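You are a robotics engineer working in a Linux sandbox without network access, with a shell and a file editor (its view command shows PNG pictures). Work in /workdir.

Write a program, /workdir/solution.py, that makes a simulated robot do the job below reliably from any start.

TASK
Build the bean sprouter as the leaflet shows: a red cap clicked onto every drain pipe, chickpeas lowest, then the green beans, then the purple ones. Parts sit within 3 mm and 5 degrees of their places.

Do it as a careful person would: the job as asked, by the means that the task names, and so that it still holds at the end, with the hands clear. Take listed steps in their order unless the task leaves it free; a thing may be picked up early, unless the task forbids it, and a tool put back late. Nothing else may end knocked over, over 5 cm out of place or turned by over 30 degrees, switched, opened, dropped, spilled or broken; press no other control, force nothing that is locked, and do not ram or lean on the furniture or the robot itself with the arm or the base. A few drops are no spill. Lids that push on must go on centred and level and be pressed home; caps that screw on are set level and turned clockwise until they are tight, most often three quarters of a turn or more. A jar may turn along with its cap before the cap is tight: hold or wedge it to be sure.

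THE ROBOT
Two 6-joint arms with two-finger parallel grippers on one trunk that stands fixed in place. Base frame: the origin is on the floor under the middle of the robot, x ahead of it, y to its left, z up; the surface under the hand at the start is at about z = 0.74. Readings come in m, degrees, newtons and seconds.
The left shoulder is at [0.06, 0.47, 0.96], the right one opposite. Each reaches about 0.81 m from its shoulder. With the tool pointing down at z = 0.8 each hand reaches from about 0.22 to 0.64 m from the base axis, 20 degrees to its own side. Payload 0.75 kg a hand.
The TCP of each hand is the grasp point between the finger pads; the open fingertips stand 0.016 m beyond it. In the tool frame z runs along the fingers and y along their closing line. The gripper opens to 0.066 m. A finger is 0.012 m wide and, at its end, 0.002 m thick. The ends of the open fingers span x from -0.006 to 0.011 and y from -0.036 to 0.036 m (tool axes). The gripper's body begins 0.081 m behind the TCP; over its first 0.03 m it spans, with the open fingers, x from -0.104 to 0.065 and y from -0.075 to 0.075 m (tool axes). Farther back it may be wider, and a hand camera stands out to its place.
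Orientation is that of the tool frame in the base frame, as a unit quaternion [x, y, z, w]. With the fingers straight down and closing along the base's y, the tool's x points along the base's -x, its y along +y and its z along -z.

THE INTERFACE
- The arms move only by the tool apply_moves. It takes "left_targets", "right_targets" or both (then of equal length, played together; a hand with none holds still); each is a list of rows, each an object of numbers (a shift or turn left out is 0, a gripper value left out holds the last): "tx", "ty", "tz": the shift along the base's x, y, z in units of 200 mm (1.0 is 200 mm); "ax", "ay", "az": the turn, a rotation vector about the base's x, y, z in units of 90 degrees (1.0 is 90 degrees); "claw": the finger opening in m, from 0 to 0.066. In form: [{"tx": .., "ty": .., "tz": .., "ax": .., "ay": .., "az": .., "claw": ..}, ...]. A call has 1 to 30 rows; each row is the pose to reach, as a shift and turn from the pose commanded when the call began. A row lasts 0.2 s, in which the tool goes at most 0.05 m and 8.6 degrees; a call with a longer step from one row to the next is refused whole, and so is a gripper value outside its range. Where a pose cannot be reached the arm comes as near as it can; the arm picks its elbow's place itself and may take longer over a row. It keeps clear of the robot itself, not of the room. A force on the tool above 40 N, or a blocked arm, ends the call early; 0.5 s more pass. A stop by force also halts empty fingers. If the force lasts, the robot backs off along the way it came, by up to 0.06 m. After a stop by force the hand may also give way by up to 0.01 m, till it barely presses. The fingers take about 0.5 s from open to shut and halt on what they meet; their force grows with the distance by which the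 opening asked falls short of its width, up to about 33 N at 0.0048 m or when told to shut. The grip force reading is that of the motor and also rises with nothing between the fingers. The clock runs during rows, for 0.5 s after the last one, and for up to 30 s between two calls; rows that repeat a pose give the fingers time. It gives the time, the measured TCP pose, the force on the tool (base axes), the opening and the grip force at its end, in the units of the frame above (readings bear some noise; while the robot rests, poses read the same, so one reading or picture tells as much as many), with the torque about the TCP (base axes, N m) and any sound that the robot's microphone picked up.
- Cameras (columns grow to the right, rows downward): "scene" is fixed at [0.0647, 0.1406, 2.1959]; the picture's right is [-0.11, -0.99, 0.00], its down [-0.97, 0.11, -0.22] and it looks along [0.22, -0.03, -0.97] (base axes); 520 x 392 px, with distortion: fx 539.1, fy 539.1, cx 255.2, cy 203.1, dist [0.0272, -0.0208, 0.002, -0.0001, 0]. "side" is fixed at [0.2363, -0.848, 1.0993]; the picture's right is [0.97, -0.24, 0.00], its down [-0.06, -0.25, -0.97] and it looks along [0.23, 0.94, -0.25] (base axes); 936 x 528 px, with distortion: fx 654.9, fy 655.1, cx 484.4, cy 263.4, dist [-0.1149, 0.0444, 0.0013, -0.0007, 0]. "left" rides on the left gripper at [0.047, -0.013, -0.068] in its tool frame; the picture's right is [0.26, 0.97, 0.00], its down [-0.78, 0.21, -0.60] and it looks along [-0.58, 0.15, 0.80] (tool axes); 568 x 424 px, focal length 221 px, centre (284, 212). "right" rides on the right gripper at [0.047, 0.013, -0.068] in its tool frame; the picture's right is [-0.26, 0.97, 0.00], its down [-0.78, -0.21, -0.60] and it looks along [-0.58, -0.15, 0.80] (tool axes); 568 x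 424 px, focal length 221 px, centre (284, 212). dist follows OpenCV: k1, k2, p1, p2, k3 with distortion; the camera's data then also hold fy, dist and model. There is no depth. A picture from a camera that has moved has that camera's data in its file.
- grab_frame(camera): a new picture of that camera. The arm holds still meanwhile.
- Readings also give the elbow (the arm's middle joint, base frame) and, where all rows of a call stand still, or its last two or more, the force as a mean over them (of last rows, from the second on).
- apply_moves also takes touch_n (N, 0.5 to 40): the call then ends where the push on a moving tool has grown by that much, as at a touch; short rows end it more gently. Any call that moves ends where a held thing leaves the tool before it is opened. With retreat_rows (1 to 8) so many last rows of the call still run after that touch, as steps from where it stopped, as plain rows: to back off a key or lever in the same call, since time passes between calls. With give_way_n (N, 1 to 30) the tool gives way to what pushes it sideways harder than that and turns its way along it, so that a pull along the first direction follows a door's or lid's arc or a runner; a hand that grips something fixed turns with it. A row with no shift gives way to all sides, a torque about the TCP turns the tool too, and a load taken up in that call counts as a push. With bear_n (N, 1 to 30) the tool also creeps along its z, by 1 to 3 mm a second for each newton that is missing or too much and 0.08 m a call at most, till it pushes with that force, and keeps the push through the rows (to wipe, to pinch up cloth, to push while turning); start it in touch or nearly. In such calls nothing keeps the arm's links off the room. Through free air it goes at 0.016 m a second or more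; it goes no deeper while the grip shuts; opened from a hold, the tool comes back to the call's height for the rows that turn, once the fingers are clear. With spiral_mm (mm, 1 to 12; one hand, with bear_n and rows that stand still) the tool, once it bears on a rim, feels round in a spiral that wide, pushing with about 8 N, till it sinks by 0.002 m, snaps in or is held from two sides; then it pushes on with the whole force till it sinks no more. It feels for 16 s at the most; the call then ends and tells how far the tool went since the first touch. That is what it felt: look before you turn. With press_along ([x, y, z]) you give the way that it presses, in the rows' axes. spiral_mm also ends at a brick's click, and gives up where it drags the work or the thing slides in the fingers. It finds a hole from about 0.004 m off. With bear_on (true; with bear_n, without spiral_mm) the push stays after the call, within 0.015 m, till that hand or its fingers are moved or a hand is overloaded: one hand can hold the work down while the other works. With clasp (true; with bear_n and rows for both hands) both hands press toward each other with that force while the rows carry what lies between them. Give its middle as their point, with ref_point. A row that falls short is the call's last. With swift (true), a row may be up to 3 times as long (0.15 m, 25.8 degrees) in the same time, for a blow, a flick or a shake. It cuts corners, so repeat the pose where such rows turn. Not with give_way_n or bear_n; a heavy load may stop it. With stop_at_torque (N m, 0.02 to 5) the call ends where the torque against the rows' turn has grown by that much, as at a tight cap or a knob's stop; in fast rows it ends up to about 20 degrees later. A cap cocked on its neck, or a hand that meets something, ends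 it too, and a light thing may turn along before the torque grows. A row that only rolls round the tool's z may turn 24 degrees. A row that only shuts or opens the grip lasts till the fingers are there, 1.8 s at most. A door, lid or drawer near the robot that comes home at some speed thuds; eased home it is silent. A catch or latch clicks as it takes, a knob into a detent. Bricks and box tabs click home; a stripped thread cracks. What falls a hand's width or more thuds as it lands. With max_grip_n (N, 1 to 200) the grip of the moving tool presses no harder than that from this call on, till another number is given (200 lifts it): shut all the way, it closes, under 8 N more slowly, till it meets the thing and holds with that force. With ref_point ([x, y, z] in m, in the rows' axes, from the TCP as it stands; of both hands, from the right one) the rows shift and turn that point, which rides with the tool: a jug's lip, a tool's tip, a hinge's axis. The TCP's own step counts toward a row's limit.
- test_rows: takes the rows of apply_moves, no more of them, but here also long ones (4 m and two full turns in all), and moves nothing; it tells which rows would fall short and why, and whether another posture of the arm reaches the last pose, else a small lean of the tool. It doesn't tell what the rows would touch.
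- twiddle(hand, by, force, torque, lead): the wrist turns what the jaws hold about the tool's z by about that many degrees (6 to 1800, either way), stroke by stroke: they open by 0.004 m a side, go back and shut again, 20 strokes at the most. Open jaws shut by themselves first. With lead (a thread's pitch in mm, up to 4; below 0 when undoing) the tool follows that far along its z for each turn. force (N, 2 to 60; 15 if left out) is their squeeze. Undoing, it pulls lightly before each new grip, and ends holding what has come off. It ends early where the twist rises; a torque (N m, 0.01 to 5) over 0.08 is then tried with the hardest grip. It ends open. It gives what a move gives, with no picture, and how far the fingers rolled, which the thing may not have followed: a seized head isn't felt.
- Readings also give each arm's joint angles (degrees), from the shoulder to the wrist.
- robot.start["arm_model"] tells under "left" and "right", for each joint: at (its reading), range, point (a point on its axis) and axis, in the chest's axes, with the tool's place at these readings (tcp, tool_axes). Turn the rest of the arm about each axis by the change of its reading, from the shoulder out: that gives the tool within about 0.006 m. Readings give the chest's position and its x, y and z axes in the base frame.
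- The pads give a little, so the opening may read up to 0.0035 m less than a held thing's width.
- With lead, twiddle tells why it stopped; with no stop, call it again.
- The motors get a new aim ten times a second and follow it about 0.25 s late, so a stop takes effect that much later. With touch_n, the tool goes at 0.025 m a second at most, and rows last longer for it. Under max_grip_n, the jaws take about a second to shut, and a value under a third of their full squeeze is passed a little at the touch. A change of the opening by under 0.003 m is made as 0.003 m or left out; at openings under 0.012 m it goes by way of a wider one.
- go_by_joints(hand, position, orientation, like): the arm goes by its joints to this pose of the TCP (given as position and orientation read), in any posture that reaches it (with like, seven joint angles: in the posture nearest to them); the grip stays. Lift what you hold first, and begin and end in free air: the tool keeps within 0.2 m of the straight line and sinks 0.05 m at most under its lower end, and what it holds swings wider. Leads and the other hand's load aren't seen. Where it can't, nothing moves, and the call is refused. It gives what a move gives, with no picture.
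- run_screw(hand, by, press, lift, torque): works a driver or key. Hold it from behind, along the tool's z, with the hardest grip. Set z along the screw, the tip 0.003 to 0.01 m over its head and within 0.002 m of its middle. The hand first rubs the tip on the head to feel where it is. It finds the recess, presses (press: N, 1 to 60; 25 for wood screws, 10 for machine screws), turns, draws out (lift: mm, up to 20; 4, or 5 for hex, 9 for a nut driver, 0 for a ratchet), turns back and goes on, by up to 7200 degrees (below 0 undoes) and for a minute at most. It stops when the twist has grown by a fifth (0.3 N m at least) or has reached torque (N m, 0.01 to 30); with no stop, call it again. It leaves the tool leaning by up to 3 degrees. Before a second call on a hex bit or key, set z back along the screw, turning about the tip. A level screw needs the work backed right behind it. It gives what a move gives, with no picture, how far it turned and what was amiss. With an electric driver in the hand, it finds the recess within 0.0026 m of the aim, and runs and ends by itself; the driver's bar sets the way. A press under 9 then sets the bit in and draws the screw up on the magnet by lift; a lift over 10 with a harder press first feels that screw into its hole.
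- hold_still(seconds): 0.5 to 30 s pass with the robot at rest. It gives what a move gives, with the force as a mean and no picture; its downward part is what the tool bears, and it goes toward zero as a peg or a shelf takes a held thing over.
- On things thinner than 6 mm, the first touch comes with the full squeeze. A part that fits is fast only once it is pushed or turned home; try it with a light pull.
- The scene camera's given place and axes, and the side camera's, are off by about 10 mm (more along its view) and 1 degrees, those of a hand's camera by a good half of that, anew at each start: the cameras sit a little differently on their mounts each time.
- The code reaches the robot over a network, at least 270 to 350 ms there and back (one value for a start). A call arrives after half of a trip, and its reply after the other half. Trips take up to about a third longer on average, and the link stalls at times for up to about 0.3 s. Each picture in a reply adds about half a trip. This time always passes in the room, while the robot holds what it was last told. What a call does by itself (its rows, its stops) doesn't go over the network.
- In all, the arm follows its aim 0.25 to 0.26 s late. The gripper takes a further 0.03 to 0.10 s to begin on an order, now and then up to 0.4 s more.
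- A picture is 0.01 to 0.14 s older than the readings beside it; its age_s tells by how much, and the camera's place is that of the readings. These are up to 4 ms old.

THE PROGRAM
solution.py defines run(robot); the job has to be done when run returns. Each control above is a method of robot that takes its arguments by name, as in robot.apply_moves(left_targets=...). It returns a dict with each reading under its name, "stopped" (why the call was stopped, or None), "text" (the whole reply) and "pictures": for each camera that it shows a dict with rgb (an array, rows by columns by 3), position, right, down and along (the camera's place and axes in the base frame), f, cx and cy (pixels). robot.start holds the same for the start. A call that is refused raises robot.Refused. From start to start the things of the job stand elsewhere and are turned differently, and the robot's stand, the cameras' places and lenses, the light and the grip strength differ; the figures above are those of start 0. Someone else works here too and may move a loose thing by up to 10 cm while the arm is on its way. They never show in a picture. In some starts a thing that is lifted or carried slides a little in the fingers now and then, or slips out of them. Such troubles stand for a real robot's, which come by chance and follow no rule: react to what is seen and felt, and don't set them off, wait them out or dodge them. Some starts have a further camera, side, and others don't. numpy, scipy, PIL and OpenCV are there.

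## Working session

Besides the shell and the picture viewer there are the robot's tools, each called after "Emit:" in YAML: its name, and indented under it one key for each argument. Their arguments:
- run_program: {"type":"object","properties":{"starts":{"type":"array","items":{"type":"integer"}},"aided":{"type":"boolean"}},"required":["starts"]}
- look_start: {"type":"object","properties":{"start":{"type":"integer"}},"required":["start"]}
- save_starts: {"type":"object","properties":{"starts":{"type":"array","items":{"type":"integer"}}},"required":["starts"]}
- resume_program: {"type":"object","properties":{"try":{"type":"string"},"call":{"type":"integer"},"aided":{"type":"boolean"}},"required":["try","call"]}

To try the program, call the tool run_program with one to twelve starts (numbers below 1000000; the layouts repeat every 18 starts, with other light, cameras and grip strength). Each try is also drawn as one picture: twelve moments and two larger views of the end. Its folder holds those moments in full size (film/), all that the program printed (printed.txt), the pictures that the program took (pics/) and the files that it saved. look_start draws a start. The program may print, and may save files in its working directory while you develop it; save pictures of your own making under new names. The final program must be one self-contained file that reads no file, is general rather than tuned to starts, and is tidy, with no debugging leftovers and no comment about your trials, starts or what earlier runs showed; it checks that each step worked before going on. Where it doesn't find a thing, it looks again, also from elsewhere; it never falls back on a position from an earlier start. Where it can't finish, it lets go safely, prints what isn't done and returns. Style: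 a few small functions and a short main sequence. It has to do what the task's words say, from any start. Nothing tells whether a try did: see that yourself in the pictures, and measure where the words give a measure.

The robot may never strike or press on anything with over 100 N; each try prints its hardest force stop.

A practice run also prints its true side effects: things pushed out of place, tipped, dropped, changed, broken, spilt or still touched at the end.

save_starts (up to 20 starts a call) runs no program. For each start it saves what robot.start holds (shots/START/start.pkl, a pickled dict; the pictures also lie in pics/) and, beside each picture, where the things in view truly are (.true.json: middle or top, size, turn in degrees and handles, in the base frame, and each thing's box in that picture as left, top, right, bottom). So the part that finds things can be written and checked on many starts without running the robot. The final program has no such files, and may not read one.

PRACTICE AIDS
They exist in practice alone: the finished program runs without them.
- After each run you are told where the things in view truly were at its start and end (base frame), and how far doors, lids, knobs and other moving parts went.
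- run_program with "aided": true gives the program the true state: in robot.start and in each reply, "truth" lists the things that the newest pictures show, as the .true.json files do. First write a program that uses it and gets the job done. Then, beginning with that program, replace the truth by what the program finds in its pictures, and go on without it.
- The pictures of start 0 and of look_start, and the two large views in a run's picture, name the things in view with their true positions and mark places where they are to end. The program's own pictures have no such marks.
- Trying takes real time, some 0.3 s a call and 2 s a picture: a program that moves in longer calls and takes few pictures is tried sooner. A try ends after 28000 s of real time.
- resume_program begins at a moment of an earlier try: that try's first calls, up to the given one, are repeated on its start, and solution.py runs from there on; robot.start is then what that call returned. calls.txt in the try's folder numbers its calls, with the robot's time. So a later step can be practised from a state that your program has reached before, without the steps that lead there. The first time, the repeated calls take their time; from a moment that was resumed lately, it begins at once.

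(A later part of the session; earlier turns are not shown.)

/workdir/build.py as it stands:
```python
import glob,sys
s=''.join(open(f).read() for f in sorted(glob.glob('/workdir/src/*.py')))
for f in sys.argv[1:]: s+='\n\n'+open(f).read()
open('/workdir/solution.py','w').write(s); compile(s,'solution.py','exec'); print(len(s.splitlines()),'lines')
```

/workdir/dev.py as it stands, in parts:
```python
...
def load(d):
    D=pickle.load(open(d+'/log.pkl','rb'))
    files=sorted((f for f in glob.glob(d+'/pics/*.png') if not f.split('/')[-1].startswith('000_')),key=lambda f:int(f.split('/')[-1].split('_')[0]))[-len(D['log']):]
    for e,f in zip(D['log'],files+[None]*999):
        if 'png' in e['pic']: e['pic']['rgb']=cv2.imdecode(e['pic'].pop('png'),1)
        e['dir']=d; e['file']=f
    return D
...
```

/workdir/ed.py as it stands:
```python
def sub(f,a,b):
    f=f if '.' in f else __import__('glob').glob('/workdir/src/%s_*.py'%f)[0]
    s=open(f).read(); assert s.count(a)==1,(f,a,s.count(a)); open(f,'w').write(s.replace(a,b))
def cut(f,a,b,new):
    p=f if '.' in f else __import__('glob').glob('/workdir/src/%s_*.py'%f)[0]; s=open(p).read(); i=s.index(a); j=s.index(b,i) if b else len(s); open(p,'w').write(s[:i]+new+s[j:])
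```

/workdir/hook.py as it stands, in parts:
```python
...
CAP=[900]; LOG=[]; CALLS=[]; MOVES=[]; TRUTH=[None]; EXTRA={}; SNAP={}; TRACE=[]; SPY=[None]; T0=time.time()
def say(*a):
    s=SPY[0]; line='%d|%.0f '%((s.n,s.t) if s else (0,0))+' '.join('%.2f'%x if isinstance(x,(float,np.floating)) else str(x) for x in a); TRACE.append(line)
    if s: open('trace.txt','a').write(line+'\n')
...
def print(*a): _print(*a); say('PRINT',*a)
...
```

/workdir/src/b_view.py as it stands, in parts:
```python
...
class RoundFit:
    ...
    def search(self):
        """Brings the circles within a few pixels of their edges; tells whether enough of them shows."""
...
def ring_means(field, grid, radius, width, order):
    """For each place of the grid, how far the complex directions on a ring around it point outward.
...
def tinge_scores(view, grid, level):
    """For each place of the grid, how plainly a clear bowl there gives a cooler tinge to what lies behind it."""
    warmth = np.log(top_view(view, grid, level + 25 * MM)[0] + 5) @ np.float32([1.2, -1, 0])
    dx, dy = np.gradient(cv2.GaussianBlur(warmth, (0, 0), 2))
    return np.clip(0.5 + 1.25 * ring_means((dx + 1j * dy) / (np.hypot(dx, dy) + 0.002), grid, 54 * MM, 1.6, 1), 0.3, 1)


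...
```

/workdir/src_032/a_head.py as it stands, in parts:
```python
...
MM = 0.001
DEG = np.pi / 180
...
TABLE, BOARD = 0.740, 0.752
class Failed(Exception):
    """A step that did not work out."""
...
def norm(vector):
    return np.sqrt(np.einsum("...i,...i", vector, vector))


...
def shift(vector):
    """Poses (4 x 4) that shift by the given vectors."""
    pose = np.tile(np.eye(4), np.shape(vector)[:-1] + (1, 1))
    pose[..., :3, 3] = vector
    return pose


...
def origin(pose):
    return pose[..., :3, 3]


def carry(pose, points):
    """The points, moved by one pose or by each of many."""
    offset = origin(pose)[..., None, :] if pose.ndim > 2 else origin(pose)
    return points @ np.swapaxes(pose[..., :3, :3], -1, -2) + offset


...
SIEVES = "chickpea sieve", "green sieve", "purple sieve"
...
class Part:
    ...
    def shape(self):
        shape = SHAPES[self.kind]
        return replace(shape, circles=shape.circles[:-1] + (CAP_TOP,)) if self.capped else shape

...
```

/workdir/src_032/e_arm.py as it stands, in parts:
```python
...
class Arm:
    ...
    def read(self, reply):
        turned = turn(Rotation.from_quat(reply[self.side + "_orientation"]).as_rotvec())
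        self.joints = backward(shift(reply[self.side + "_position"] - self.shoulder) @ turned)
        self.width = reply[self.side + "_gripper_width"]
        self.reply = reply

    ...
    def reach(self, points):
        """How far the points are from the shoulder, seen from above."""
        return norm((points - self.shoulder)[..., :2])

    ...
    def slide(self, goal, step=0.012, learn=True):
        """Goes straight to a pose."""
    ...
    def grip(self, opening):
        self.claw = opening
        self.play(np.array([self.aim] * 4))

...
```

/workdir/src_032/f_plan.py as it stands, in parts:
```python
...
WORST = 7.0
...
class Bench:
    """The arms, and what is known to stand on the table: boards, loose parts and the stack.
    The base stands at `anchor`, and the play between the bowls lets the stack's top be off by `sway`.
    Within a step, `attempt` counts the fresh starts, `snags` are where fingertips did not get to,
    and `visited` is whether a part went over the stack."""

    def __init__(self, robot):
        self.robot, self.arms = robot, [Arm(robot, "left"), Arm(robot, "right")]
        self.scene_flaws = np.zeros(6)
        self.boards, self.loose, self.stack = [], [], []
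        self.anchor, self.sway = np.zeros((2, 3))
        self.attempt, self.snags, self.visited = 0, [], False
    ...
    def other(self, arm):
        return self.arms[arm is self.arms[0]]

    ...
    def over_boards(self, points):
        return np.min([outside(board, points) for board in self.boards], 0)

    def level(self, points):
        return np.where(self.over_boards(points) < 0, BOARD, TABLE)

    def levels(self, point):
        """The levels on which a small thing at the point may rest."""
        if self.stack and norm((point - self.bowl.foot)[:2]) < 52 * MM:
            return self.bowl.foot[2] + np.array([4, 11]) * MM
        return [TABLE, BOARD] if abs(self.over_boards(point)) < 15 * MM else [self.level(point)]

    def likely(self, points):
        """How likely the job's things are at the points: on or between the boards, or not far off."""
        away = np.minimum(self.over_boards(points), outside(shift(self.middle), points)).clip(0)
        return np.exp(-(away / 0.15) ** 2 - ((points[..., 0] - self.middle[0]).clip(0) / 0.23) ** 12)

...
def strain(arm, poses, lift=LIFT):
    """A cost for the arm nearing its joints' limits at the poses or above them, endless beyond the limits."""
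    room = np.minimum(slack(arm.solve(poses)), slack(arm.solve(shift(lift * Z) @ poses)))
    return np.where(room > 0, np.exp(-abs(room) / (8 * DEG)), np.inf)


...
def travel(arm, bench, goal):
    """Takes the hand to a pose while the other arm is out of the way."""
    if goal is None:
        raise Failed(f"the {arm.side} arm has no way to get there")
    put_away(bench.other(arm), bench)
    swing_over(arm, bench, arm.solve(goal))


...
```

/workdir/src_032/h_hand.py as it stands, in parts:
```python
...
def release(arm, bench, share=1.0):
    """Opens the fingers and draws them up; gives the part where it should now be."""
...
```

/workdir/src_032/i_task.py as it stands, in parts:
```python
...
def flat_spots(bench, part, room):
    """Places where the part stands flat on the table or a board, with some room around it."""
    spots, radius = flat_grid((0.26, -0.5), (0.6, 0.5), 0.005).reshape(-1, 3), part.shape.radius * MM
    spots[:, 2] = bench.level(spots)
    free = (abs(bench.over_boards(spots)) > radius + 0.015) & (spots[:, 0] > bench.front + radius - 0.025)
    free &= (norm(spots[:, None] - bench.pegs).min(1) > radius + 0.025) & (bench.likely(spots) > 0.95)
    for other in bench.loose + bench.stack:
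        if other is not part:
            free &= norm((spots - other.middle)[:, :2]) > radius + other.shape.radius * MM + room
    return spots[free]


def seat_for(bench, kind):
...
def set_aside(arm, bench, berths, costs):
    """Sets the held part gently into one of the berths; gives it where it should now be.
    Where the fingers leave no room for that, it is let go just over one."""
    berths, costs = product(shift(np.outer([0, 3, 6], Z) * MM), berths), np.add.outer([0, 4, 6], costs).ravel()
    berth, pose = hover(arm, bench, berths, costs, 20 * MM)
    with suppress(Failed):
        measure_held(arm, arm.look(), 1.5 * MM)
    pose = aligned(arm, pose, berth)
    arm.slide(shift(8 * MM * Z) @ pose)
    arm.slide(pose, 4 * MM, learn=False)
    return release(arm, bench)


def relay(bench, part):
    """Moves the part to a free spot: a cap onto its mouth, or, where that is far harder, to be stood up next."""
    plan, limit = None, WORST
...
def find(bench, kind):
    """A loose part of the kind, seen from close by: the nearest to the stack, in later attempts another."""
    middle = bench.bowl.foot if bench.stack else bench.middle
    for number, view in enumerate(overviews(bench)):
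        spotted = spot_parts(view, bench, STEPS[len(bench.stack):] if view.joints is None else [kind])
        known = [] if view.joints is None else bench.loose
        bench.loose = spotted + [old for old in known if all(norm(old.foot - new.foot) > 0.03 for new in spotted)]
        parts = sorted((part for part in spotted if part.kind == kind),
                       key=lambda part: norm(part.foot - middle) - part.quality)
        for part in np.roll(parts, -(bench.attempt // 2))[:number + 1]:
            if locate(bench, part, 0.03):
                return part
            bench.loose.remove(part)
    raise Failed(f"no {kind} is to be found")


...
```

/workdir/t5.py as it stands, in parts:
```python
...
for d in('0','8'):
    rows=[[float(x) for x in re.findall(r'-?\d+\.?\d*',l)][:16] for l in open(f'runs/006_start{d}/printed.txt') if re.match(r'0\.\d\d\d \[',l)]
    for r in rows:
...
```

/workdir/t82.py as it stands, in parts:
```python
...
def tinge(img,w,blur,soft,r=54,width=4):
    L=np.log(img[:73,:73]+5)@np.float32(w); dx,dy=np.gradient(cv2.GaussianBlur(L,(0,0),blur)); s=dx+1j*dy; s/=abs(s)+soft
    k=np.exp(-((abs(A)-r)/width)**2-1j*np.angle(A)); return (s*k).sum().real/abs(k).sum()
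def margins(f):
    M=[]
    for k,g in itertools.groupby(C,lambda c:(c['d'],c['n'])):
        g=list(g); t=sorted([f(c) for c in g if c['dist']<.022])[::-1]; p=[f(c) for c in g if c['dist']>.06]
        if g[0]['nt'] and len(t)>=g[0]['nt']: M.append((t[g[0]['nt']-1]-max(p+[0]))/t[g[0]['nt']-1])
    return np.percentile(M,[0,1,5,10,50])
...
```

```bash
cd /workdir && export OMP_NUM_THREADS=1 OPENBLAS_NUM_THREADS=1 && cat > t83.py <<'EOF'
exec(open('t82.py').read().split("print('now'")[0])
for c in C: c['t']=tinge(c['img'],[1.2,-1,0],2,.002)
for name,f in dict(a=lambda t:np.clip(.5+1.25*t,.3,1),b=lambda t:np.clip(t/.4,.2,1),c=lambda t:np.clip(t/.5,.25,1),d=lambda t:np.clip(t/.35,.25,1),e=lambda t:np.clip(.2+2*t,.25,1)).items():
    print(name,margins(lambda c:c['s']*f(c['t'])),np.percentile([c['s']*f(c['t']) for c in C if c['dist']<.012],[0,1,10,50]))
EOF
python3 t83.py; grep -l "overviews" runs/*/trace.txt | head; python3 - <<'EOF'
import pickle,glob
n=0
for f in sorted(glob.glob('/workdir/runs/0[23]*/log.pkl')):
    try: D=pickle.load(open(f,'rb'))
    except Exception as e: continue
    for e in D.get('log',[]):
        if e['cam']!='scene' and 'overviews' in e.get('tag',''): print(f,e['n'],e['cam']); n+=1
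print(n)
EOF
```

```text
a [0.27 0.43 0.55 0.58 0.73] [0.39 0.42 0.48 0.61]
b [0.38 0.54 0.68 0.78 0.84] [0.22 0.41 0.48 0.61]
c [0.47 0.62 0.72 0.74 0.8 ] [0.18 0.37 0.47 0.59]
d [0.3  0.51 0.63 0.74 0.8 ] [0.25 0.41 0.48 0.61]
e [0.34 0.51 0.63 0.7  0.8 ] [0.29 0.41 0.48 0.61]
/workdir/runs/022_start85/log.pkl 377 left
/workdir/runs/022_start85/log.pkl 379 left
/workdir/runs/022_start85/log.pkl 383 right
/workdir/runs/025_start99/log.pkl 472 left
/workdir/runs/025_start99/log.pkl 474 left
/workdir/runs/025_start99/log.pkl 478 right
/workdir/runs/025_start99/log.pkl 480 right
/workdir/runs/025_start99/log.pkl 506 left
/workdir/runs/025_start99/log.pkl 508 left
/workdir/runs/025_start99/log.pkl 512 right
/workdir/runs/025_start99/log.pkl 514 right
/workdir/runs/025_start99/log.pkl 540 left
/workdir/runs/025_start99/log.pkl 542 left
/workdir/runs/025_start99/log.pkl 546 right
/workdir/runs/025_start99/log.pkl 548 right
/workdir/runs/025_start99/log.pkl 574 left
/workdir/runs/025_start99/log.pkl 576 left
/workdir/runs/025_start99/log.pkl 580 right
/workdir/runs/025_start99/log.pkl 582 right
/workdir/runs/025_start99/log.pkl 608 left
/workdir/runs/025_start99/log.pkl 610 left
/workdir/runs/025_start99/log.pkl 614 right
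/workdir/runs/025_start99/log.pkl 616 right
/workdir/runs/031_start140/log.pkl 503 left
/workdir/runs/031_start140/log.pkl 505 left
/workdir/runs/031_start140/log.pkl 509 right
/workdir/runs/031_start140/log.pkl 511 right
/workdir/runs/031_start140/log.pkl 519 left
/workdir/runs/031_start140/log.pkl 521 left
/workdir/runs/031_start140/log.pkl 525 right
/workdir/runs/031_start140/log.pkl 527 right
/workdir/runs/031_start140/log.pkl 541 left
/workdir/runs/031_start140/log.pkl 543 left
/workdir/runs/031_start140/log.pkl 547 right
/workdir/runs/031_start140/log.pkl 549 right
/workdir/runs/031_start140/log.pkl 564 left
/workdir/runs/031_start140/log.pkl 566 left
/workdir/runs/031_start140/log.pkl 570 right
/workdir/runs/031_start140/log.pkl 572 right
/workdir/runs/031_start140/log.pkl 586 left
/workdir/runs/031_start140/log.pkl 588 left
/workdir/runs/031_start140/log.pkl 592 right
/workdir/runs/031_start140/log.pkl 594 right
/workdir/runs/031_start140/log.pkl 609 left
/workdir/runs/031_start140/log.pkl 611 left
/workdir/runs/031_start140/log.pkl 615 right
/workdir/runs/031_start140/log.pkl 617 right
/workdir/runs/031_start143/log.pkl 433 left
/workdir/runs/031_start143/log.pkl 435 left
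/workdir/runs/031_start143/log.pkl 439 right
/workdir/runs/031_start143/log.pkl 441 right
/workdir/runs/031_start143/log.pkl 449 left
/workdir/runs/031_start143/log.pkl 451 left
/workdir/runs/031_start143/log.pkl 455 right
/workdir/runs/031_start143/log.pkl 457 right
/workdir/runs/031_start143/log.pkl 475 left
/workdir/runs/031_start143/log.pkl 477 left
/workdir/runs/031_start143/log.pkl 481 right
/workdir/runs/031_start143/log.pkl 483 right
/workdir/runs/031_start143/log.pkl 499 left
/workdir/runs/031_start143/log.pkl 501 left
/workdir/runs/031_start143/log.pkl 505 right
/workdir/runs/031_start143/log.pkl 507 right
/workdir/runs/031_start143/log.pkl 523 left
/workdir/runs/031_start143/log.pkl 525 left
/workdir/runs/031_start143/log.pkl 529 right
/workdir/runs/031_start143/log.pkl 531 right
/workdir/runs/031_start143/log.pkl 547 left
/workdir/runs/031_start143/log.pkl 549 left
/workdir/runs/031_start143/log.pkl 553 right
/workdir/runs/031_start143/log.pkl 555 right
71
```

```bash
cd /workdir && python3 - <<'EOF'
import glob,re,numpy as np
R=[]
for f in sorted(glob.glob('runs/0[23]*/trace.txt')):
    if int(f[5:8])<25: continue
    L=open(f).read().splitlines()
    for i,l in enumerate(L):
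        if re.search(r'\|\d+ +down \[',l) and i+3<len(L):
            nxt=[x for x in L[i+1:i+4]]
            if 'grip' in nxt[0] and 'release' in nxt[1]:
                v=[float(x) for x in re.search(r'down \[([^\]]*)\]',l).group(1).split()]
                R.append((v[2],v[0],v[1],f,l.split('|')[0]))
R.sort(reverse=True)
for r in R[:15]: print(r)
print(len(R),np.percentile([r[0] for r in R],[0,10,50,90,99]))
EOF
```

```text
(11.8, 11.8, 1.8, 'runs/032_start140/trace.txt', '126')
(6.2, 7.0, 1.8, 'runs/031_start140/trace.txt', '125')
(6.2, 1.6, -0.3, 'runs/032_start140/trace.txt', '144')
(6.1, 2.1, 1.6, 'runs/025_start92/trace.txt', '334')
(5.7, -0.1, 0.3, 'runs/025_start92/trace.txt', '509')
(5.2, 1.1, -0.5, 'runs/030_start128/trace.txt', '170')
(4.3, 1.6, 1.8, 'runs/031_start142/trace.txt', '72')
(4.1, 3.7, -0.0, 'runs/032_start144/trace.txt', '72')
(4.1, 0.9, 1.3, 'runs/031_start148/trace.txt', '130')
(4.1, -0.1, 0.8, 'runs/025_start93/trace.txt', '401')
(4.0, 0.7, 0.6, 'runs/025_start91/trace.txt', '527')
(4.0, -0.2, -0.2, 'runs/025_start98/trace.txt', '370')
(3.7, -0.4, -0.7, 'runs/032_start154/trace.txt', '72')
(3.6, 2.1, -1.4, 'runs/032_start156/trace.txt', '73')
(3.5, -0.3, 1.1, 'runs/025_start98/trace.txt', '398')
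443 [-1.7  -0.4   0.8   2.5   5.49]
```

```bash
cd /workdir && grep -h -c "" /dev/null; for f in runs/02[5-9]*/printed.txt runs/03*/printed.txt; do grep -H "Trouble\|Stopped" $f | sed 's#runs/##; s#/printed.txt##' | cut -c1-130 | uniq -c | head -6; done | grep -v calibration | head -90; ls -d runs/02[5-9]* runs/03* | wc -l
```

```text
0
      1 025_start99:Stopped, as the cap could not be put in. Not done: cap, lid.
      1 028_start101:Trouble with the chickpea sieve: the chickpea sieve has moved.
      1 028_start105:Trouble with the base: the base has moved.
      2 028_start106:Trouble with the cap: no way to take the cap.
      1 028_start111:Trouble with the chickpea sieve: the fingers do not get down to the chickpea sieve.
      1 029_start113:Trouble with the cap: the cap has moved.
      2 029_start115:Trouble with the chickpea sieve: the stack is not to be found.
      1 029_start116:Trouble with the cap: the cap has moved.
      1 029_start117:Trouble with the cap: the fingers do not get down to the cap.
      1 029_start117:Trouble with the chickpea sieve: the chickpea sieve is not in the hand.
      1 029_start127:Trouble with the cap: the stack is not to be found.
      1 029_start127:Trouble with the cap: no way to take the cap.
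      1 029_start127:Trouble with the chickpea sieve: the stack is not to be found.
      1 029_start127:Trouble with the cap: no way to take the cap.
      6 029_start128:Trouble with the chickpea sieve: the chickpea sieve has moved.
      1 029_start128:Stopped, as the chickpea sieve could not be put in. Not done: chickpea sieve, tier, cap, green sieve, tier, cap, purp
      1 030_start127:Trouble with the base: the base has moved.
      1 030_start129:Trouble with the cap: the cap is not where it was set down.
      1 030_start129:Trouble with the cap: the left arm was stopped: stopped in row 8 (left hand): the held thing left the tool; the comma
      8 030_start131:Trouble with the cap: the cap has moved.
      1 030_start131:Stopped, as the cap could not be put in. Not done: cap, lid.
      1 030_start133:Trouble with the tier: the tier has moved.
      1 030_start136:Trouble with the chickpea sieve: the right arm was stopped: stopped in row 7 (right hand): the held thing left the to
      1 030_start136:Trouble with the cap: no room to set the cap down.
      1 030_start137:Trouble with the tier: the left arm was stopped: stopped in row 5 (left hand): the held thing left the tool; the comm
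      1 031_start140:Trouble with the cap: the fingers do not get down to the cap.
      1 031_start140:Trouble with the cap: no room to set the cap down.
      6 031_start140:Trouble with the cap: no cap is to be found.
      1 031_start140:Stopped, as the cap could not be put in. Not done: cap, lid.
      1 031_start143:Trouble with the cap: no room to set the cap down.
      6 031_start143:Trouble with the cap: no cap is to be found.
      1 031_start143:Stopped, as the cap could not be put in. Not done: cap, lid.
      1 031_start149:Trouble with the tier: the tier is not in the hand.
      1 031_start149:Trouble with the cap: no room to set the cap down.
      1 031_start149:Trouble with the lid: the right arm was stopped: stopped in row 9 (right hand): the held thing left the tool; the com
      1 031_start149:Trouble with the lid: the right arm was stopped: stopped in row 5 (right hand): the held thing left the tool; the com
      1 032_start140:Trouble with the cap: the cap is not in the hand.
      1 032_start140:Trouble with the cap: no way to take the cap.
      1 032_start140:Trouble with the purple sieve: the purple sieve does not sit in its place.
      1 032_start143:Trouble with the base: the base has moved.
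      1 032_start152:Trouble with the purple sieve: no room to set the purple sieve down.
      1 032_start152:Trouble with the purple sieve: the purple sieve has moved.
      1 032_start153:Trouble with the cap: the cap is not in the hand.
      1 032_start156:Trouble with the cap: the fingers do not get down to the cap.
70
```

```bash
cd /workdir && for r in 030_start129 030_start136 030_start137 031_start149 032_start153; do echo == $r; grep -n -B4 -A9 "left the tool\|not in the hand" runs/$r/trace.txt | cut -c1-170 | head -44; done
```

```text
== 030_start129
147-231|614    settle 0 [ 0.1 -0.  -0.1] [0.2 0.1 0.1]
148-232|616    settle 0 [-0.7  0.3  1.6] [ 0.1 -0.  -0.2]
149-233|618    grip 0.00 16.60
150-235|621   held cap [446. 383. 822.] lean 89.4 q 0.73 err [ 3.3 -0.6 -0.1] tilt 88 shift [0.2 0.9 0.2] [ 0.2  0.9 -0.4] w 16.60
151:236|624   !! apply_moves stopped in row 8 (left hand): the held thing left the tool; the commanded pose is now the measured one ['heard: thud']
152:236|624 PRINT Trouble with the cap: the left arm was stopped: stopped in row 8 (left hand): the held thing left the tool; the commanded pose is now the measured one.
153-237|626    grip 12.00 12.00
154-244|642   refit left True cap [496. 373. 761.] lean 89.9 q 1.00 err [ 2.9 -0.8  0. ] tilt 89 moved [-12.3   3.5   9. ]  cpu 1.12
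155-244|642   plan cap 1.91 left tilt 28
156-244|642   plan cap 7.00 None None
157-246|650   refit left True cap [498. 373. 761.] lean 90.0 q 0.99 err [ 4.5 -0.8  0. ] tilt 89 moved [ 1.6 -0.  -0. ]  cpu 1.15
158-247|654    settle 0 [ 1.2  0.2 -0.4] [-0.1 -0.2 -0.2]
159-248|656    settle 0 [-0.5  0.1  0.1] [0.1 0.1 0.1]
160-249|658    grip 0.00 16.60
161-251|660   held cap [499. 373. 823.] lean 90.0 q 0.64 err [ 4.9 -0.8  0.3] tilt 88 shift [-0.1 -0.1 -0.1] [-0.1  0.5  0.2] w 16.60
== 030_start136
101-164|428   refit right True chickpea sieve [ 592. -253.  765.] lean 0.3 q 0.75 err [-0.6  2.8 -1. ] tilt 0 moved [-0.2  0.3  0.2]  cpu 0.27
102-165|431    settle 0 [-0.1 -0.3  1. ] [ 0.  -0.1  0.1]
103-166|433    settle 0 [-0.7 -0.6  0.4] [-0.   0.3 -0.3]
104-167|435    grip 0.00 27.00
105:168|437   !! apply_moves stopped in row 7 (right hand): the held thing left the tool; the commanded pose is now the measured one []
106:168|437 PRINT Trouble with the chickpea sieve: the right arm was stopped: stopped in row 7 (right hand): the held thing left the tool; the commanded pose is now the m
107-169|439    grip 12.00 12.10
108-176|455   refit right True chickpea sieve [ 592. -254.  765.] lean 0.4 q 0.79 err [-0.3  2.7 -1.1] tilt 0 moved [ 1.6 -1.7 -1.1]  cpu 1.17
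109-176|455   plan chickpea sieve 0.77 right tilt 0
110-178|460   refit right True tier [388. -60. 803.] lean 0.3 q 0.47 err [-0.3  2.3  1.8] tilt 0 moved [-0.5  0.1  1.8] TRUE rel [0. 0. 0.] tilt 0 cpu 0.38
111-178|460   stack moved [-0.4 -0.2  0. ]
112-178|460   sway [-0.3 -0.8] true [ 0. -1.]
113-180|464   refit right True chickpea sieve [ 591. -254.  764.] lean 0.2 q 0.75 err [-0.5  2.8 -1.6] tilt 0 moved [-0.2  0.  -0.5]  cpu 0.26
114-181|467    settle 0 [-1.9 -0.3 -1.6] [-0.2  0.4 -0. ]
115-182|469    settle 0 [-0.5  0.5 -0.2] [0.1 0.1 0.1]
== 030_start137
112-176|474    settle 0 [-1.3  0.5 -2.7] [ 0.2  0.3 -0.2]
113-178|478    settle 1 [ 0.  -0.1  0.6] [0.1 0.  0.3]
114-179|480    grip 0.00 2.10
115-181|483   held tier [550. 377. 834.] lean 0.2 q 0.56 err [-3.  -2.2  0.8] tilt 0 shift [ 4.5 -0.2 -0. ] [ 0.2  0.2 -0. ] w 2.10
116:182|486   !! apply_moves stopped in row 5 (left hand): the held thing left the tool; the commanded pose is now the measured one []
117:182|486 PRINT Trouble with the tier: the left arm was stopped: stopped in row 5 (left hand): the held thing left the tool; the commanded pose is now the measured one.
118-183|488    grip 12.00 12.00
119-186|494   refit left True tier [328.  43. 808.] lean 4.8 q 0.48 err [-7.9 -2.   7.5] tilt 0 moved [ -4.9   0.4 -30.4] TRUE rel [0. 0. 0.] tilt 0 cpu 1.84
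120-188|498   refit left True tier [332.  44. 801.] lean 0.3 q 0.52 err [-4.4 -0.5  0.1] tilt 0 moved [0.2 0.8 0.1] TRUE rel [0. 0. 0.] tilt 0 cpu 0.27
121-188|498   stack moved [0.  0.6 0. ]
122-188|498   sway [0.6 1. ] true [0. 0.]
123-193|510   refit left True tier [537. 329. 775.] lean 0.6 q 0.61 err [-3.4 -2.2  1.3] tilt 0 moved [ 1.3 -1.3  1.3]  cpu 1.69
124-193|510   plan tier 0.23 left tilt 1
125-195|516   refit left True tier [332.  44. 801.] lean 0.4 q 0.53 err [-4.4 -1.3 -0.1] tilt 0 moved [ 0.1 -0.9 -0.1] TRUE rel [0. 0. 0.] tilt 0 cpu 0.26
126-195|516   stack moved [ 0.1 -0.6  0. ]
== 031_start149
47-94|255   refit left True tier [537.  20. 775.] lean 0.5 q 0.60 err [-2.8 -5.3  0.7] tilt 0 moved [-0.3  0.9 -1. ]  cpu 0.34
48-95|258    settle 0 [ 0.6 -0.3  0.8] [-0.  -0.1  0.2]
49-96|261    settle 0 [0.5 0.2 0.7] [ 0.1 -0.   0.3]
50-97|262    grip 0.00 0.00
51:99|265 PRINT Trouble with the tier: the tier is not in the hand.
52-100|270    grip 12.00 12.00
53-106|285   refit left True tier [537.  99. 774.] lean 0.2 q 0.63 err [-1.1 -5.8  0.4] tilt 0 moved [-3.2 -0.7  0.4]  cpu 1.73
54-106|285   plan tier 0.95 left tilt 20
55-108|291   refit left True base [ 322. -129.  763.] lean 0.3 q 0.70 err [-5.2 -3.6  1.4] tilt 0 moved [-0.6  0.6  0.9] TRUE rel [0. 0. 0.] tilt 0 cpu 0.21
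56-108|291   stack moved [-0.4  0.6  0. ]
57-108|291   sway [-0.  0.] true [0. 0.]
58-110|294   refit left True tier [537.  99. 775.] lean 0.2 q 0.59 err [-0.9 -5.7  0.8] tilt 0 moved [0.3 0.1 0.3]  cpu 0.51
59-111|298    settle 0 [-0.4  1.   0.6] [ 0.1 -0.   0.3]
60-112|300    settle 0 [-0.9  0.4  0.9] [0.2 0.3 0.2]
--
239-358|969    grip 0.00 16.70
240-360|971   held cap [305. 256. 813.] lean 18.0 q 0.49 err [ 3.  -1.6  1.4] tilt 0 shift [-0.7  6.  -4.7] [ 32.7 -66.4 -46. ] w 16.70
241-360|971 PRINT Trouble with the cap: no room to set the cap down.
242-364|982   held cap [300.  55. 786.] lean 16.3 q 0.90 err [-2.  -2.3  1.3] tilt 5 shift [-0.3  0.2  0.1] [ 0.1 -0.2  0.1] w 16.70
243:366|986   !! apply_moves stopped in row 4 (left hand): the held thing left the tool; the commanded pose is now the measured one []
244-372|1000   refit left True cap [302.  34. 761.] lean 90.2 q 0.98 err [-1.4 -4.2  0.1] tilt 89 moved [ 1.9 12.1  9.1]  cpu 0.99
245-372|1000   plan cap 7.00 None None
246-372|1000   plan cap 1.49 left tilt 0
247-374|1011   refit left True cap [302.  34. 761.] lean 90.0 q 0.89 err [-1.4 -4.3 -0. ] tilt 89 moved [ 0.1 -0.1 -0.1]  cpu 1.51
248-375|1015    settle 0 [ 0.5 -1.2  0.8] [-0.2 -0.  -0. ]
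249-377|1019    settle 1 [ 0.1  0.5 -0.7] [ 0.1 -0.1  0.3]
250-378|1021    grip 0.00 16.70
251-380|1024   held cap [302.  33. 821.] lean 90.3 q 0.86 err [-2.  -4.   0.3] tilt 89 shift [ 0.6 -0.6 -0.3] [-0.   1.6  0.4] w 16.70
252-383|1031   held cap [350. 169. 782.] lean 87.6 q 0.82 err [ 0.7 -5.3  0.6] tilt 88 shift [ 0.1 -0.  -0.1] [ 0.  -1.2 -2.3] w 16.70
--
368-540|1433    settle 0 [0.6 0.4 0.3] [-0.1 -0.2 -0.1]
369-542|1437    settle 1 [0.4 0.6 0.6] [-0.  -0.1  0.2]
370-543|1439    grip 0.00 24.70
371-545|1442   held lid [ 406. -457.  826.] lean 0.3 q 0.78 err [-2.9 -4.8 -0.5] tilt 0 shift [ 0.3  0.6 -0.2] [ 0.2 -0.2  0. ] w 24.70
372:546|1446   !! apply_moves stopped in row 9 (right hand): the held thing left the tool; the commanded pose is now the measured one ['heard: thud']
373:546|1446 PRINT Trouble with the lid: the right arm was stopped: stopped in row 9 (right hand): the held thing left the tool; the commanded pose is now the measured on
374-547|1448    grip 12.00 12.00
375-550|1453   refit right True lid [ 323. -124.  932.] lean 17.6 q 0.53 moved [  2.8  -1.6 -16.3]  cpu 0.56
376-552|1456   refit right True tank [ 322. -128.  915.] lean 0.1 q 0.68 err [-4. -5. -0.] tilt 0 moved [ 0.8 -0.4 -0. ] TRUE rel [0. 0. 0.] tilt 0 cpu 0.21
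377-552|1456   stack moved [ 0.8 -0.4  0. ]
378-552|1456   sway [0.2 0.3] true [0. 1.]
379-558|1471   refit right True lid [ 418. -413.  770.] lean 0.3 q 0.79 err [-2.7 -5.4 -0.4] tilt 0 moved [ 0.9 -3.4 -0.4]  cpu 0.61
380-558|1471   plan lid 0.14 right tilt 0
381-560|1476   refit right True tank [ 321. -128.  915.] lean 0.2 q 0.72 err [-4.8 -4.9  0.1] tilt 0 moved [-0.8  0.2  0.1] TRUE rel [0. 0. 0.] tilt 0 cpu 0.29
== 032_start153
94-165|438   refit right True cap [ 340. -480.  752.] lean 0.0 q 0.90 err [-4.7 -4.9  0.1] tilt 0 moved [-0.4 -0.4 -0.3]  cpu 1.49
95-166|442    settle 0 [-0.8  0.5 -0.5] [ 0.1  0.  -0.1]
96-167|444    settle 0 [ 1.4 -0.5  0.3] [-0.2  0.  -0.1]
97-168|446    grip 0.00 0.00
98:170|449 PRINT Trouble with the cap: the cap is not in the hand.
99-171|451    grip 12.00 12.10
100-178|467   refit left True cap [312. 224. 761.] lean 89.9 q 0.96 err [11.9 -4.8  0.1] tilt 89 moved [ 5.5 12.   9.1]  cpu 1.12
101-178|467   plan cap 1.72 left tilt 28
102-178|467   plan cap 7.00 None None
103-180|473   refit left True cap [311. 223. 761.] lean 90.0 q 1.00 err [10.6 -6.1  0. ] tilt 89 moved [-1.3 -1.3 -0. ]  cpu 0.84
104-181|477    settle 0 [ 0.2 -0.7  0.6] [-0.5 -0.2  0.2]
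105-182|479    settle 0 [ 0.6 -0.7  1.3] [0.2 0.1 0.1]
106-183|481    grip 0.00 16.60
107-185|483   held cap [310. 222. 822.] lean 89.1 q 0.77 err [ 9.8 -6.7 -0.4] tilt 89 shift [-0.6  0.2  0.5] [ 0.4  1.1 -0.8] w 16.60
```

```bash
cd /workdir && export OMP_NUM_THREADS=1 OPENBLAS_NUM_THREADS=1 && python3 - <<'EOF'
from ed import *
sub('b','''    return np.clip(0.5 + 1.25 * ring_means((dx + 1j * dy) / (np.hypot(dx, dy) + 0.002), grid, 54 * MM, 1.6, 1), 0.3, 1)
''','''    return np.clip(2 * ring_means((dx + 1j * dy) / (np.hypot(dx, dy) + 0.002), grid, 54 * MM, 1.6, 1), 0.25, 1)
''')
sub('f','''    """A cost for the arm nearing its joints' limits at the poses or above them, endless beyond the limits."""
''','''    """A cost for the arm nearing its joints' limits at the poses or above them, endless well beyond the limits."""
''')
sub('f','''    return np.where(room > 0, np.exp(-abs(room) / (8 * DEG)), np.inf)
''','''    return np.select([room > 0, room > -2 * DEG], [np.exp(-abs(room) / (8 * DEG)), WORST], np.inf)
''')
cut('f','    def levels(self, point):','    def likely','''    def under(self, point):
        """The larger parts over or in which a point lies, the stack's top last."""
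        return [part for part in self.loose + self.stack
                if part.kind != "cap" and norm((point - part.foot)[:2]) < (part.shape.radius - 4) * MM]

    def levels(self, point):
        """The levels on which a small thing at the point may rest."""
        if self.under(point):
            return self.under(point)[-1].foot[2] + np.array([4, 11]) * MM
        return [TABLE, BOARD] if abs(self.over_boards(point)) < 15 * MM else [self.level(point)]

''')
sub('f','''`snags` are where fingertips did not get to,''','''`snags` are places that the hand did not get to,''')
sub('i','''            free &= norm((spots - other.middle)[:, :2]) > radius + other.shape.radius * MM + room
''','''            free &= norm((spots - other.middle)[:, :2]) > radius + other.shape.radius * MM + room
    for snag in bench.snags:
        free &= norm((spots - snag)[:, :2]) > radius + 0.06
''')
sub('i','''    arm.slide(pose, 4 * MM, learn=False)
    return release(arm, bench)
''','''    arm.slide(pose, 4 * MM, learn=False)
    if norm(origin(arm.pose) - origin(pose)) > 11 * MM:
        bench.snags.append(berth.foot)
        raise Failed(f"something is in the way of the {berth.kind}")
    return release(arm, bench)
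''')
sub('i','''    """A loose part of the kind, seen from close by: the nearest to the stack, in later attempts another."""
''','''    """A loose part of the kind, seen from close by: a cap that has fallen into another part,
    else the nearest to the stack, in later attempts another."""
''')
sub('i','''                       key=lambda part: norm(part.foot - middle) - part.quality)
''','''                       key=lambda part: norm(part.foot - middle) - part.quality - len(bench.under(part.foot)))
''')
EOF
awk 'length>120' src/*.py; cat > x10.py <<'EOF'
# dev test: let the first cap fall into a loose part, then see whether it is fetched from there
CAP[0]=420
_pick=pick; DROPPED=[]
def pick(arm,bench,part,pose):
    _pick(arm,bench,part,pose)
    if part.kind=='cap' and not DROPPED:
        DROPPED.append(1); rng=np.random.default_rng(int(abs(part.foot[1])*1e4))
        kinds=('tier','tank') if rng.random()<.7 else SIEVES
        c=min([p for p in bench.loose if p.kind in kinds],key=lambda p:arm.reach(p.foot))
        a=rng.random()*6.28; spot=c.foot+np.r_[np.cos(a),np.sin(a),0]*.028+Z*.062
        g=shift(spot-carry(arm.pose,arm.held.middle))@arm.pose
        travel(arm,bench,shift(.03*Z)@g); arm.slide(g); arm.grip(.04); say('DROP into',c.kind)
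        raise Failed('test drop')
_add=add
def add(bench,kind):
    if len(bench.stack)>=3: raise Failed('test end')
    _add(bench,kind)
EOF
python3 build.py hook.py && python3 sim.py 3 2>&1 | tail -5; python3 build.py hook.py x10.py
```

```text
1755 lines
3 site [370. 110.] calls 471 time 1310 cpu 22 tie:l0/0.3 cap:r28/1.6 cap:NoneNone/7.0 cap:l0/0.7 chi:r28/2.9 tie:l11/0.2 cap:l28/1.4 cap:NoneNone/7.0 cap:l0/0.5 gre:r28/2.0 tie:l0/0.3 cap:l20/4.2 cap:l10/0.4 cap:l28/1.4 cap:NoneNone/7.0 cap:l0/0.5 pur:l20/2.0 tan:l0/0.2 cap:NoneNone/7.0 cap:r0/0.3 cap:NoneNone/7.0 cap:l20/1.8 lid:r35/1.3
1774 lines
```

Emit:
run_program:
  starts: [158,159,160,161]
  aided: true

```text
start 158: the program ran to its end; ended at 832 s after 314 calls; force stops 0; side effects: none; picture: runs/033_start158/film.png
truly, at the start (base frame, m): sprouter base middle [0.536, -0.029, 0.762], turned 165.0 degrees; sprouter tier middle [0.557, 0.282, 0.774], turned -90.0 degrees; chickpea sieve middle [0.548, -0.205, 0.766], turned -88.0 degrees; sprouter tier middle [0.557, 0.138, 0.774], turned -90.0 degrees; mung bean sieve middle [0.587, -0.401, 0.766], turned 24.0 degrees; sprouter tier middle [0.412, 0.282, 0.774], turned -90.0 degrees; adzuki bean sieve middle [0.403, -0.211, 0.766], turned -88.0 degrees; water tank middle [0.412, 0.138, 0.774], turned -90.0 degrees; sprouter lid middle [0.408, -0.376, 0.77], turned -7.0 degrees; siphon cap middle [0.524, 0.374, 0.749], turned -87.0 degrees; siphon cap middle [0.311, 0.112, 0.761], turned 180.0 degrees; siphon cap middle [0.262, -0.351, 0.749], turned 179.0 degrees; siphon cap middle [0.267, -0.264, 0.752], turned 156.0 degrees; dark bamboo board middle [0.451, -0.281, 0.75], turned -88.0 degrees; light bamboo board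 middle [0.457, 0.21, 0.75], turned -90.0 degrees; sprouter leaflet middle [0.757, -0.012, 0.873], turned -95.0 degrees
truly, at the end (base frame, m): sprouter base middle [0.536, -0.029, 0.762], turned 165.0 degrees; sprouter tier middle [0.557, 0.282, 0.774], turned -90.0 degrees; chickpea sieve middle [0.548, -0.205, 0.766], turned -88.0 degrees; sprouter tier middle [0.557, 0.138, 0.774], turned -90.0 degrees; mung bean sieve middle [0.587, -0.401, 0.766], turned 24.0 degrees; sprouter tier middle [0.412, 0.282, 0.774], turned -90.0 degrees; adzuki bean sieve middle [0.355, -0.25, 0.766], turned -88.0 degrees; water tank middle [0.412, 0.138, 0.774], turned -90.0 degrees; sprouter lid middle [0.408, -0.376, 0.77], turned -7.0 degrees; siphon cap middle [0.524, 0.374, 0.749], turned -87.0 degrees; siphon cap middle [0.311, 0.112, 0.761], turned 180.0 degrees; siphon cap middle [0.262, -0.351, 0.749], turned 179.0 degrees; siphon cap middle [0.267, -0.264, 0.752], turned 156.0 degrees
Trouble with the calibration: a part has been moved.
Trouble with the calibration: a part has been moved.
Trouble with the calibration: a part has been moved.
Trouble with the calibration: a part has been moved.
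Trouble with the calibration: a part has been moved.
Stopped, as the arms could not be calibrated. Not done: base, tier, cap, chickpea sieve, tier, cap, green sieve, tier, cap, purple sieve, tank, cap, lid.
calls 314 pics 134 real 1142

start 159: the program ran to its end; ended at 515 s after 210 calls; force stops 0; side effects: none; picture: runs/033_start159/film.png
truly, at the start (base frame, m): sprouter base middle [0.559, 0.048, 0.762], turned 2.0 degrees; sprouter tier middle [0.594, 0.447, 0.774], turned 72.0 degrees; chickpea sieve middle [0.537, -0.108, 0.766], turned 94.0 degrees; sprouter tier middle [0.549, 0.236, 0.774], turned -86.0 degrees; mung bean sieve middle [0.557, -0.252, 0.766], turned -90.0 degrees; sprouter tier middle [0.395, 0.37, 0.774], turned -86.0 degrees; adzuki bean sieve middle [0.412, -0.108, 0.766], turned -90.0 degrees; water tank middle [0.404, 0.227, 0.774], turned -86.0 degrees; sprouter lid middle [0.412, -0.252, 0.77], turned -90.0 degrees; siphon cap middle [0.341, 0.467, 0.752], turned 94.0 degrees; siphon cap middle [0.282, 0.267, 0.761], turned 127.0 degrees; siphon cap middle [0.316, -0.121, 0.761], turned 77.0 degrees; siphon cap middle [0.439, -0.368, 0.749], turned -156.0 degrees; light bamboo board middle [0.445, 0.301, 0.75], turned -86.0 degrees; dark bamboo board middle [0.457, -0.18, 0.75], turned -90.0 degrees
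truly, at the end (base frame, m): sprouter base middle [0.321, 0.029, 0.762], turned 3.0 degrees; sprouter tier middle [0.594, 0.447, 0.774], turned 72.0 degrees; chickpea sieve middle [0.537, -0.108, 0.766], turned 94.0 degrees; sprouter tier middle [0.32, 0.028, 0.801], turned -123.0 degrees; mung bean sieve middle [0.557, -0.252, 0.766], turned -90.0 degrees; sprouter tier middle [0.395, 0.37, 0.774], turned -86.0 degrees; adzuki bean sieve middle [0.412, -0.108, 0.766], turned -90.0 degrees; water tank middle [0.404, 0.227, 0.774], turned -86.0 degrees; sprouter lid middle [0.412, -0.252, 0.77], turned -90.0 degrees; siphon cap middle [0.341, 0.467, 0.752], turned 94.0 degrees; siphon cap middle [0.32, 0.028, 0.795], turned 72.0 degrees; siphon cap middle [0.321, -0.003, 0.792], turned 57.0 degrees; siphon cap middle [0.439, -0.368, 0.749], turned -156.0 degrees
Trouble with the cap: test drop.
Stopped, as test end. Not done: chickpea sieve, tier, cap, green sieve, tier, cap, purple sieve, tank, cap, lid.
calls 210 pics 61 real 824

start 160: the program ran to its end; ended at 1090 s after 421 calls; force stops 0; side effects: sp tier1 is still touched; picture: runs/033_start160/film.png
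truly, at the start (base frame, m): sprouter base middle [0.533, 0.066, 0.762], turned -90.0 degrees; sprouter tier middle [0.578, 0.467, 0.774], turned -146.0 degrees; chickpea sieve middle [0.519, -0.139, 0.766], turned 176.0 degrees; sprouter tier middle [0.554, 0.248, 0.774], turned -85.0 degrees; mung bean sieve middle [0.571, -0.287, 0.766], turned -155.0 degrees; sprouter tier middle [0.381, 0.432, 0.774], turned 171.0 degrees; adzuki bean sieve middle [0.395, -0.099, 0.766], turned -88.0 degrees; water tank middle [0.409, 0.235, 0.774], turned -85.0 degrees; sprouter lid middle [0.4, -0.243, 0.77], turned -88.0 degrees; siphon cap middle [0.285, 0.44, 0.761], turned 66.0 degrees; siphon cap middle [0.343, 0.331, 0.761], turned 52.0 degrees; siphon cap middle [0.287, -0.127, 0.761], turned -2.0 degrees; siphon cap middle [0.287, -0.276, 0.761], turned -27.0 degrees; dark bamboo board middle [0.442, -0.17, 0.75], turned -88.0 degrees; light bamboo board middle [0.448, 0.311, 0.75], turned -85.0 degrees
truly, at the end (base frame, m): sprouter base middle [0.32, 0.042, 0.762], turned -87.0 degrees; sprouter tier middle [0.578, 0.467, 0.774], turned -146.0 degrees; chickpea sieve middle [0.519, -0.139, 0.766], turned 176.0 degrees; sprouter tier middle [0.011, -0.186, 1.061], turned -20.0 degrees; mung bean sieve middle [0.571, -0.287, 0.766], turned -155.0 degrees; sprouter tier middle [0.382, 0.432, 0.774], turned 171.0 degrees; adzuki bean sieve middle [0.395, -0.099, 0.766], turned -88.0 degrees; water tank middle [0.409, 0.235, 0.774], turned -85.0 degrees; sprouter lid middle [0.4, -0.243, 0.77], turned -88.0 degrees; siphon cap middle [0.301, 0.044, 0.757], turned 90.0 degrees; siphon cap middle [0.322, 0.042, 0.76], turned -150.0 degrees; siphon cap middle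 [0.013, -0.215, 1.03], turned -173.0 degrees; siphon cap middle [0.287, -0.276, 0.761], turned -25.0 degrees; light bamboo board middle [0.448, 0.311, 0.75], turned -85.0 degrees; dark bamboo board middle [0.442, -0.17, 0.75], turned -88.0 degrees
Trouble with the cap: test drop.
Trouble with the cap: the left arm has no way to get there.
Trouble with the cap: the left arm has no way to get there.
Trouble with the cap: no cap is to be found.
Trouble with the cap: no cap is to be found.
 follow
    if not self.play(np.r_[led, [led[-1], led[-1], aims[-1]]]):
           ~~~~~~~~~^^^^^^^^^^^^^^^^^^^^^^^^^^^^^^^^^^^^^^^^^^
  File "solution.py", line 691, in play
    self.read(self.robot.apply_moves(**{self.side + "_targets": targets}, **options))
              ~~~~~~~~~~~~~~~~~~~~~~^^^^^^^^^^^^^^^^^^^^^^^^^^^^^^^^^^^^^^^^^^^^^^^^
  File "solution.py", line 1681, in call
    if s.n>CAP[0]: raise KeyError('call cap')
                   ^^^^^^^^^^^^^^^^^^^^^^^^^^
KeyError: 'call cap'

calls 421 pics 134 real 2086

start 161: the program ran to its end; ended at 515 s after 204 calls; force stops 0; side effects: none; picture: runs/033_start161/film.png
truly, at the start (base frame, m): sprouter base middle [0.506, 0.071, 0.762], turned -104.0 degrees; sprouter tier middle [0.619, 0.425, 0.774], turned 154.0 degrees; chickpea sieve middle [0.55, -0.095, 0.766], turned -82.0 degrees; sprouter tier middle [0.546, 0.254, 0.774], turned -95.0 degrees; mung bean sieve middle [0.548, -0.28, 0.766], turned -140.0 degrees; sprouter tier middle [0.442, 0.416, 0.774], turned 21.0 degrees; adzuki bean sieve middle [0.415, -0.112, 0.766], turned -92.0 degrees; water tank middle [0.401, 0.265, 0.774], turned -95.0 degrees; sprouter lid middle [0.411, -0.256, 0.77], turned -92.0 degrees;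 siphon cap middle [0.292, 0.33, 0.761], turned -35.0 degrees; siphon cap middle [0.293, 0.233, 0.761], turned 157.0 degrees; siphon cap middle [0.262, -0.061, 0.749], turned -116.0 degrees; siphon cap middle [0.311, -0.261, 0.764], turned -92.0 degrees; light bamboo board middle [0.452, 0.334, 0.75], turned -95.0 degrees; dark bamboo board middle [0.458, -0.185, 0.75], turned -92.0 degrees
truly, at the end (base frame, m): sprouter base middle [0.326, 0.04, 0.762], turned -111.0 degrees; sprouter tier middle [0.619, 0.425, 0.774], turned 154.0 degrees; chickpea sieve middle [0.55, -0.095, 0.766], turned -82.0 degrees; sprouter tier middle [0.327, 0.041, 0.801], turned -122.0 degrees; mung bean sieve middle [0.548, -0.28, 0.766], turned -140.0 degrees; sprouter tier middle [0.442, 0.416, 0.774], turned 21.0 degrees; adzuki bean sieve middle [0.415, -0.112, 0.766], turned -92.0 degrees; water tank middle [0.401, 0.265, 0.774], turned -95.0 degrees; sprouter lid middle [0.411, -0.256, 0.77], turned -92.0 degrees; siphon cap middle [0.294, 0.334, 0.761], turned 58.0 degrees; siphon cap middle [0.327, 0.041, 0.795], turned 84.0 degrees; siphon cap middle [0.443, -0.115, 0.77], turned -115.0 degrees; siphon cap middle [0.311, -0.261, 0.764], turned -92.0 degrees
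Trouble with the base: the base has moved.
Trouble with the cap: test drop.
Stopped, as test end. Not done: chickpea sieve, tier, cap, green sieve, tier, cap, purple sieve, tank, cap, lid.
calls 204 pics 60 real 811
```

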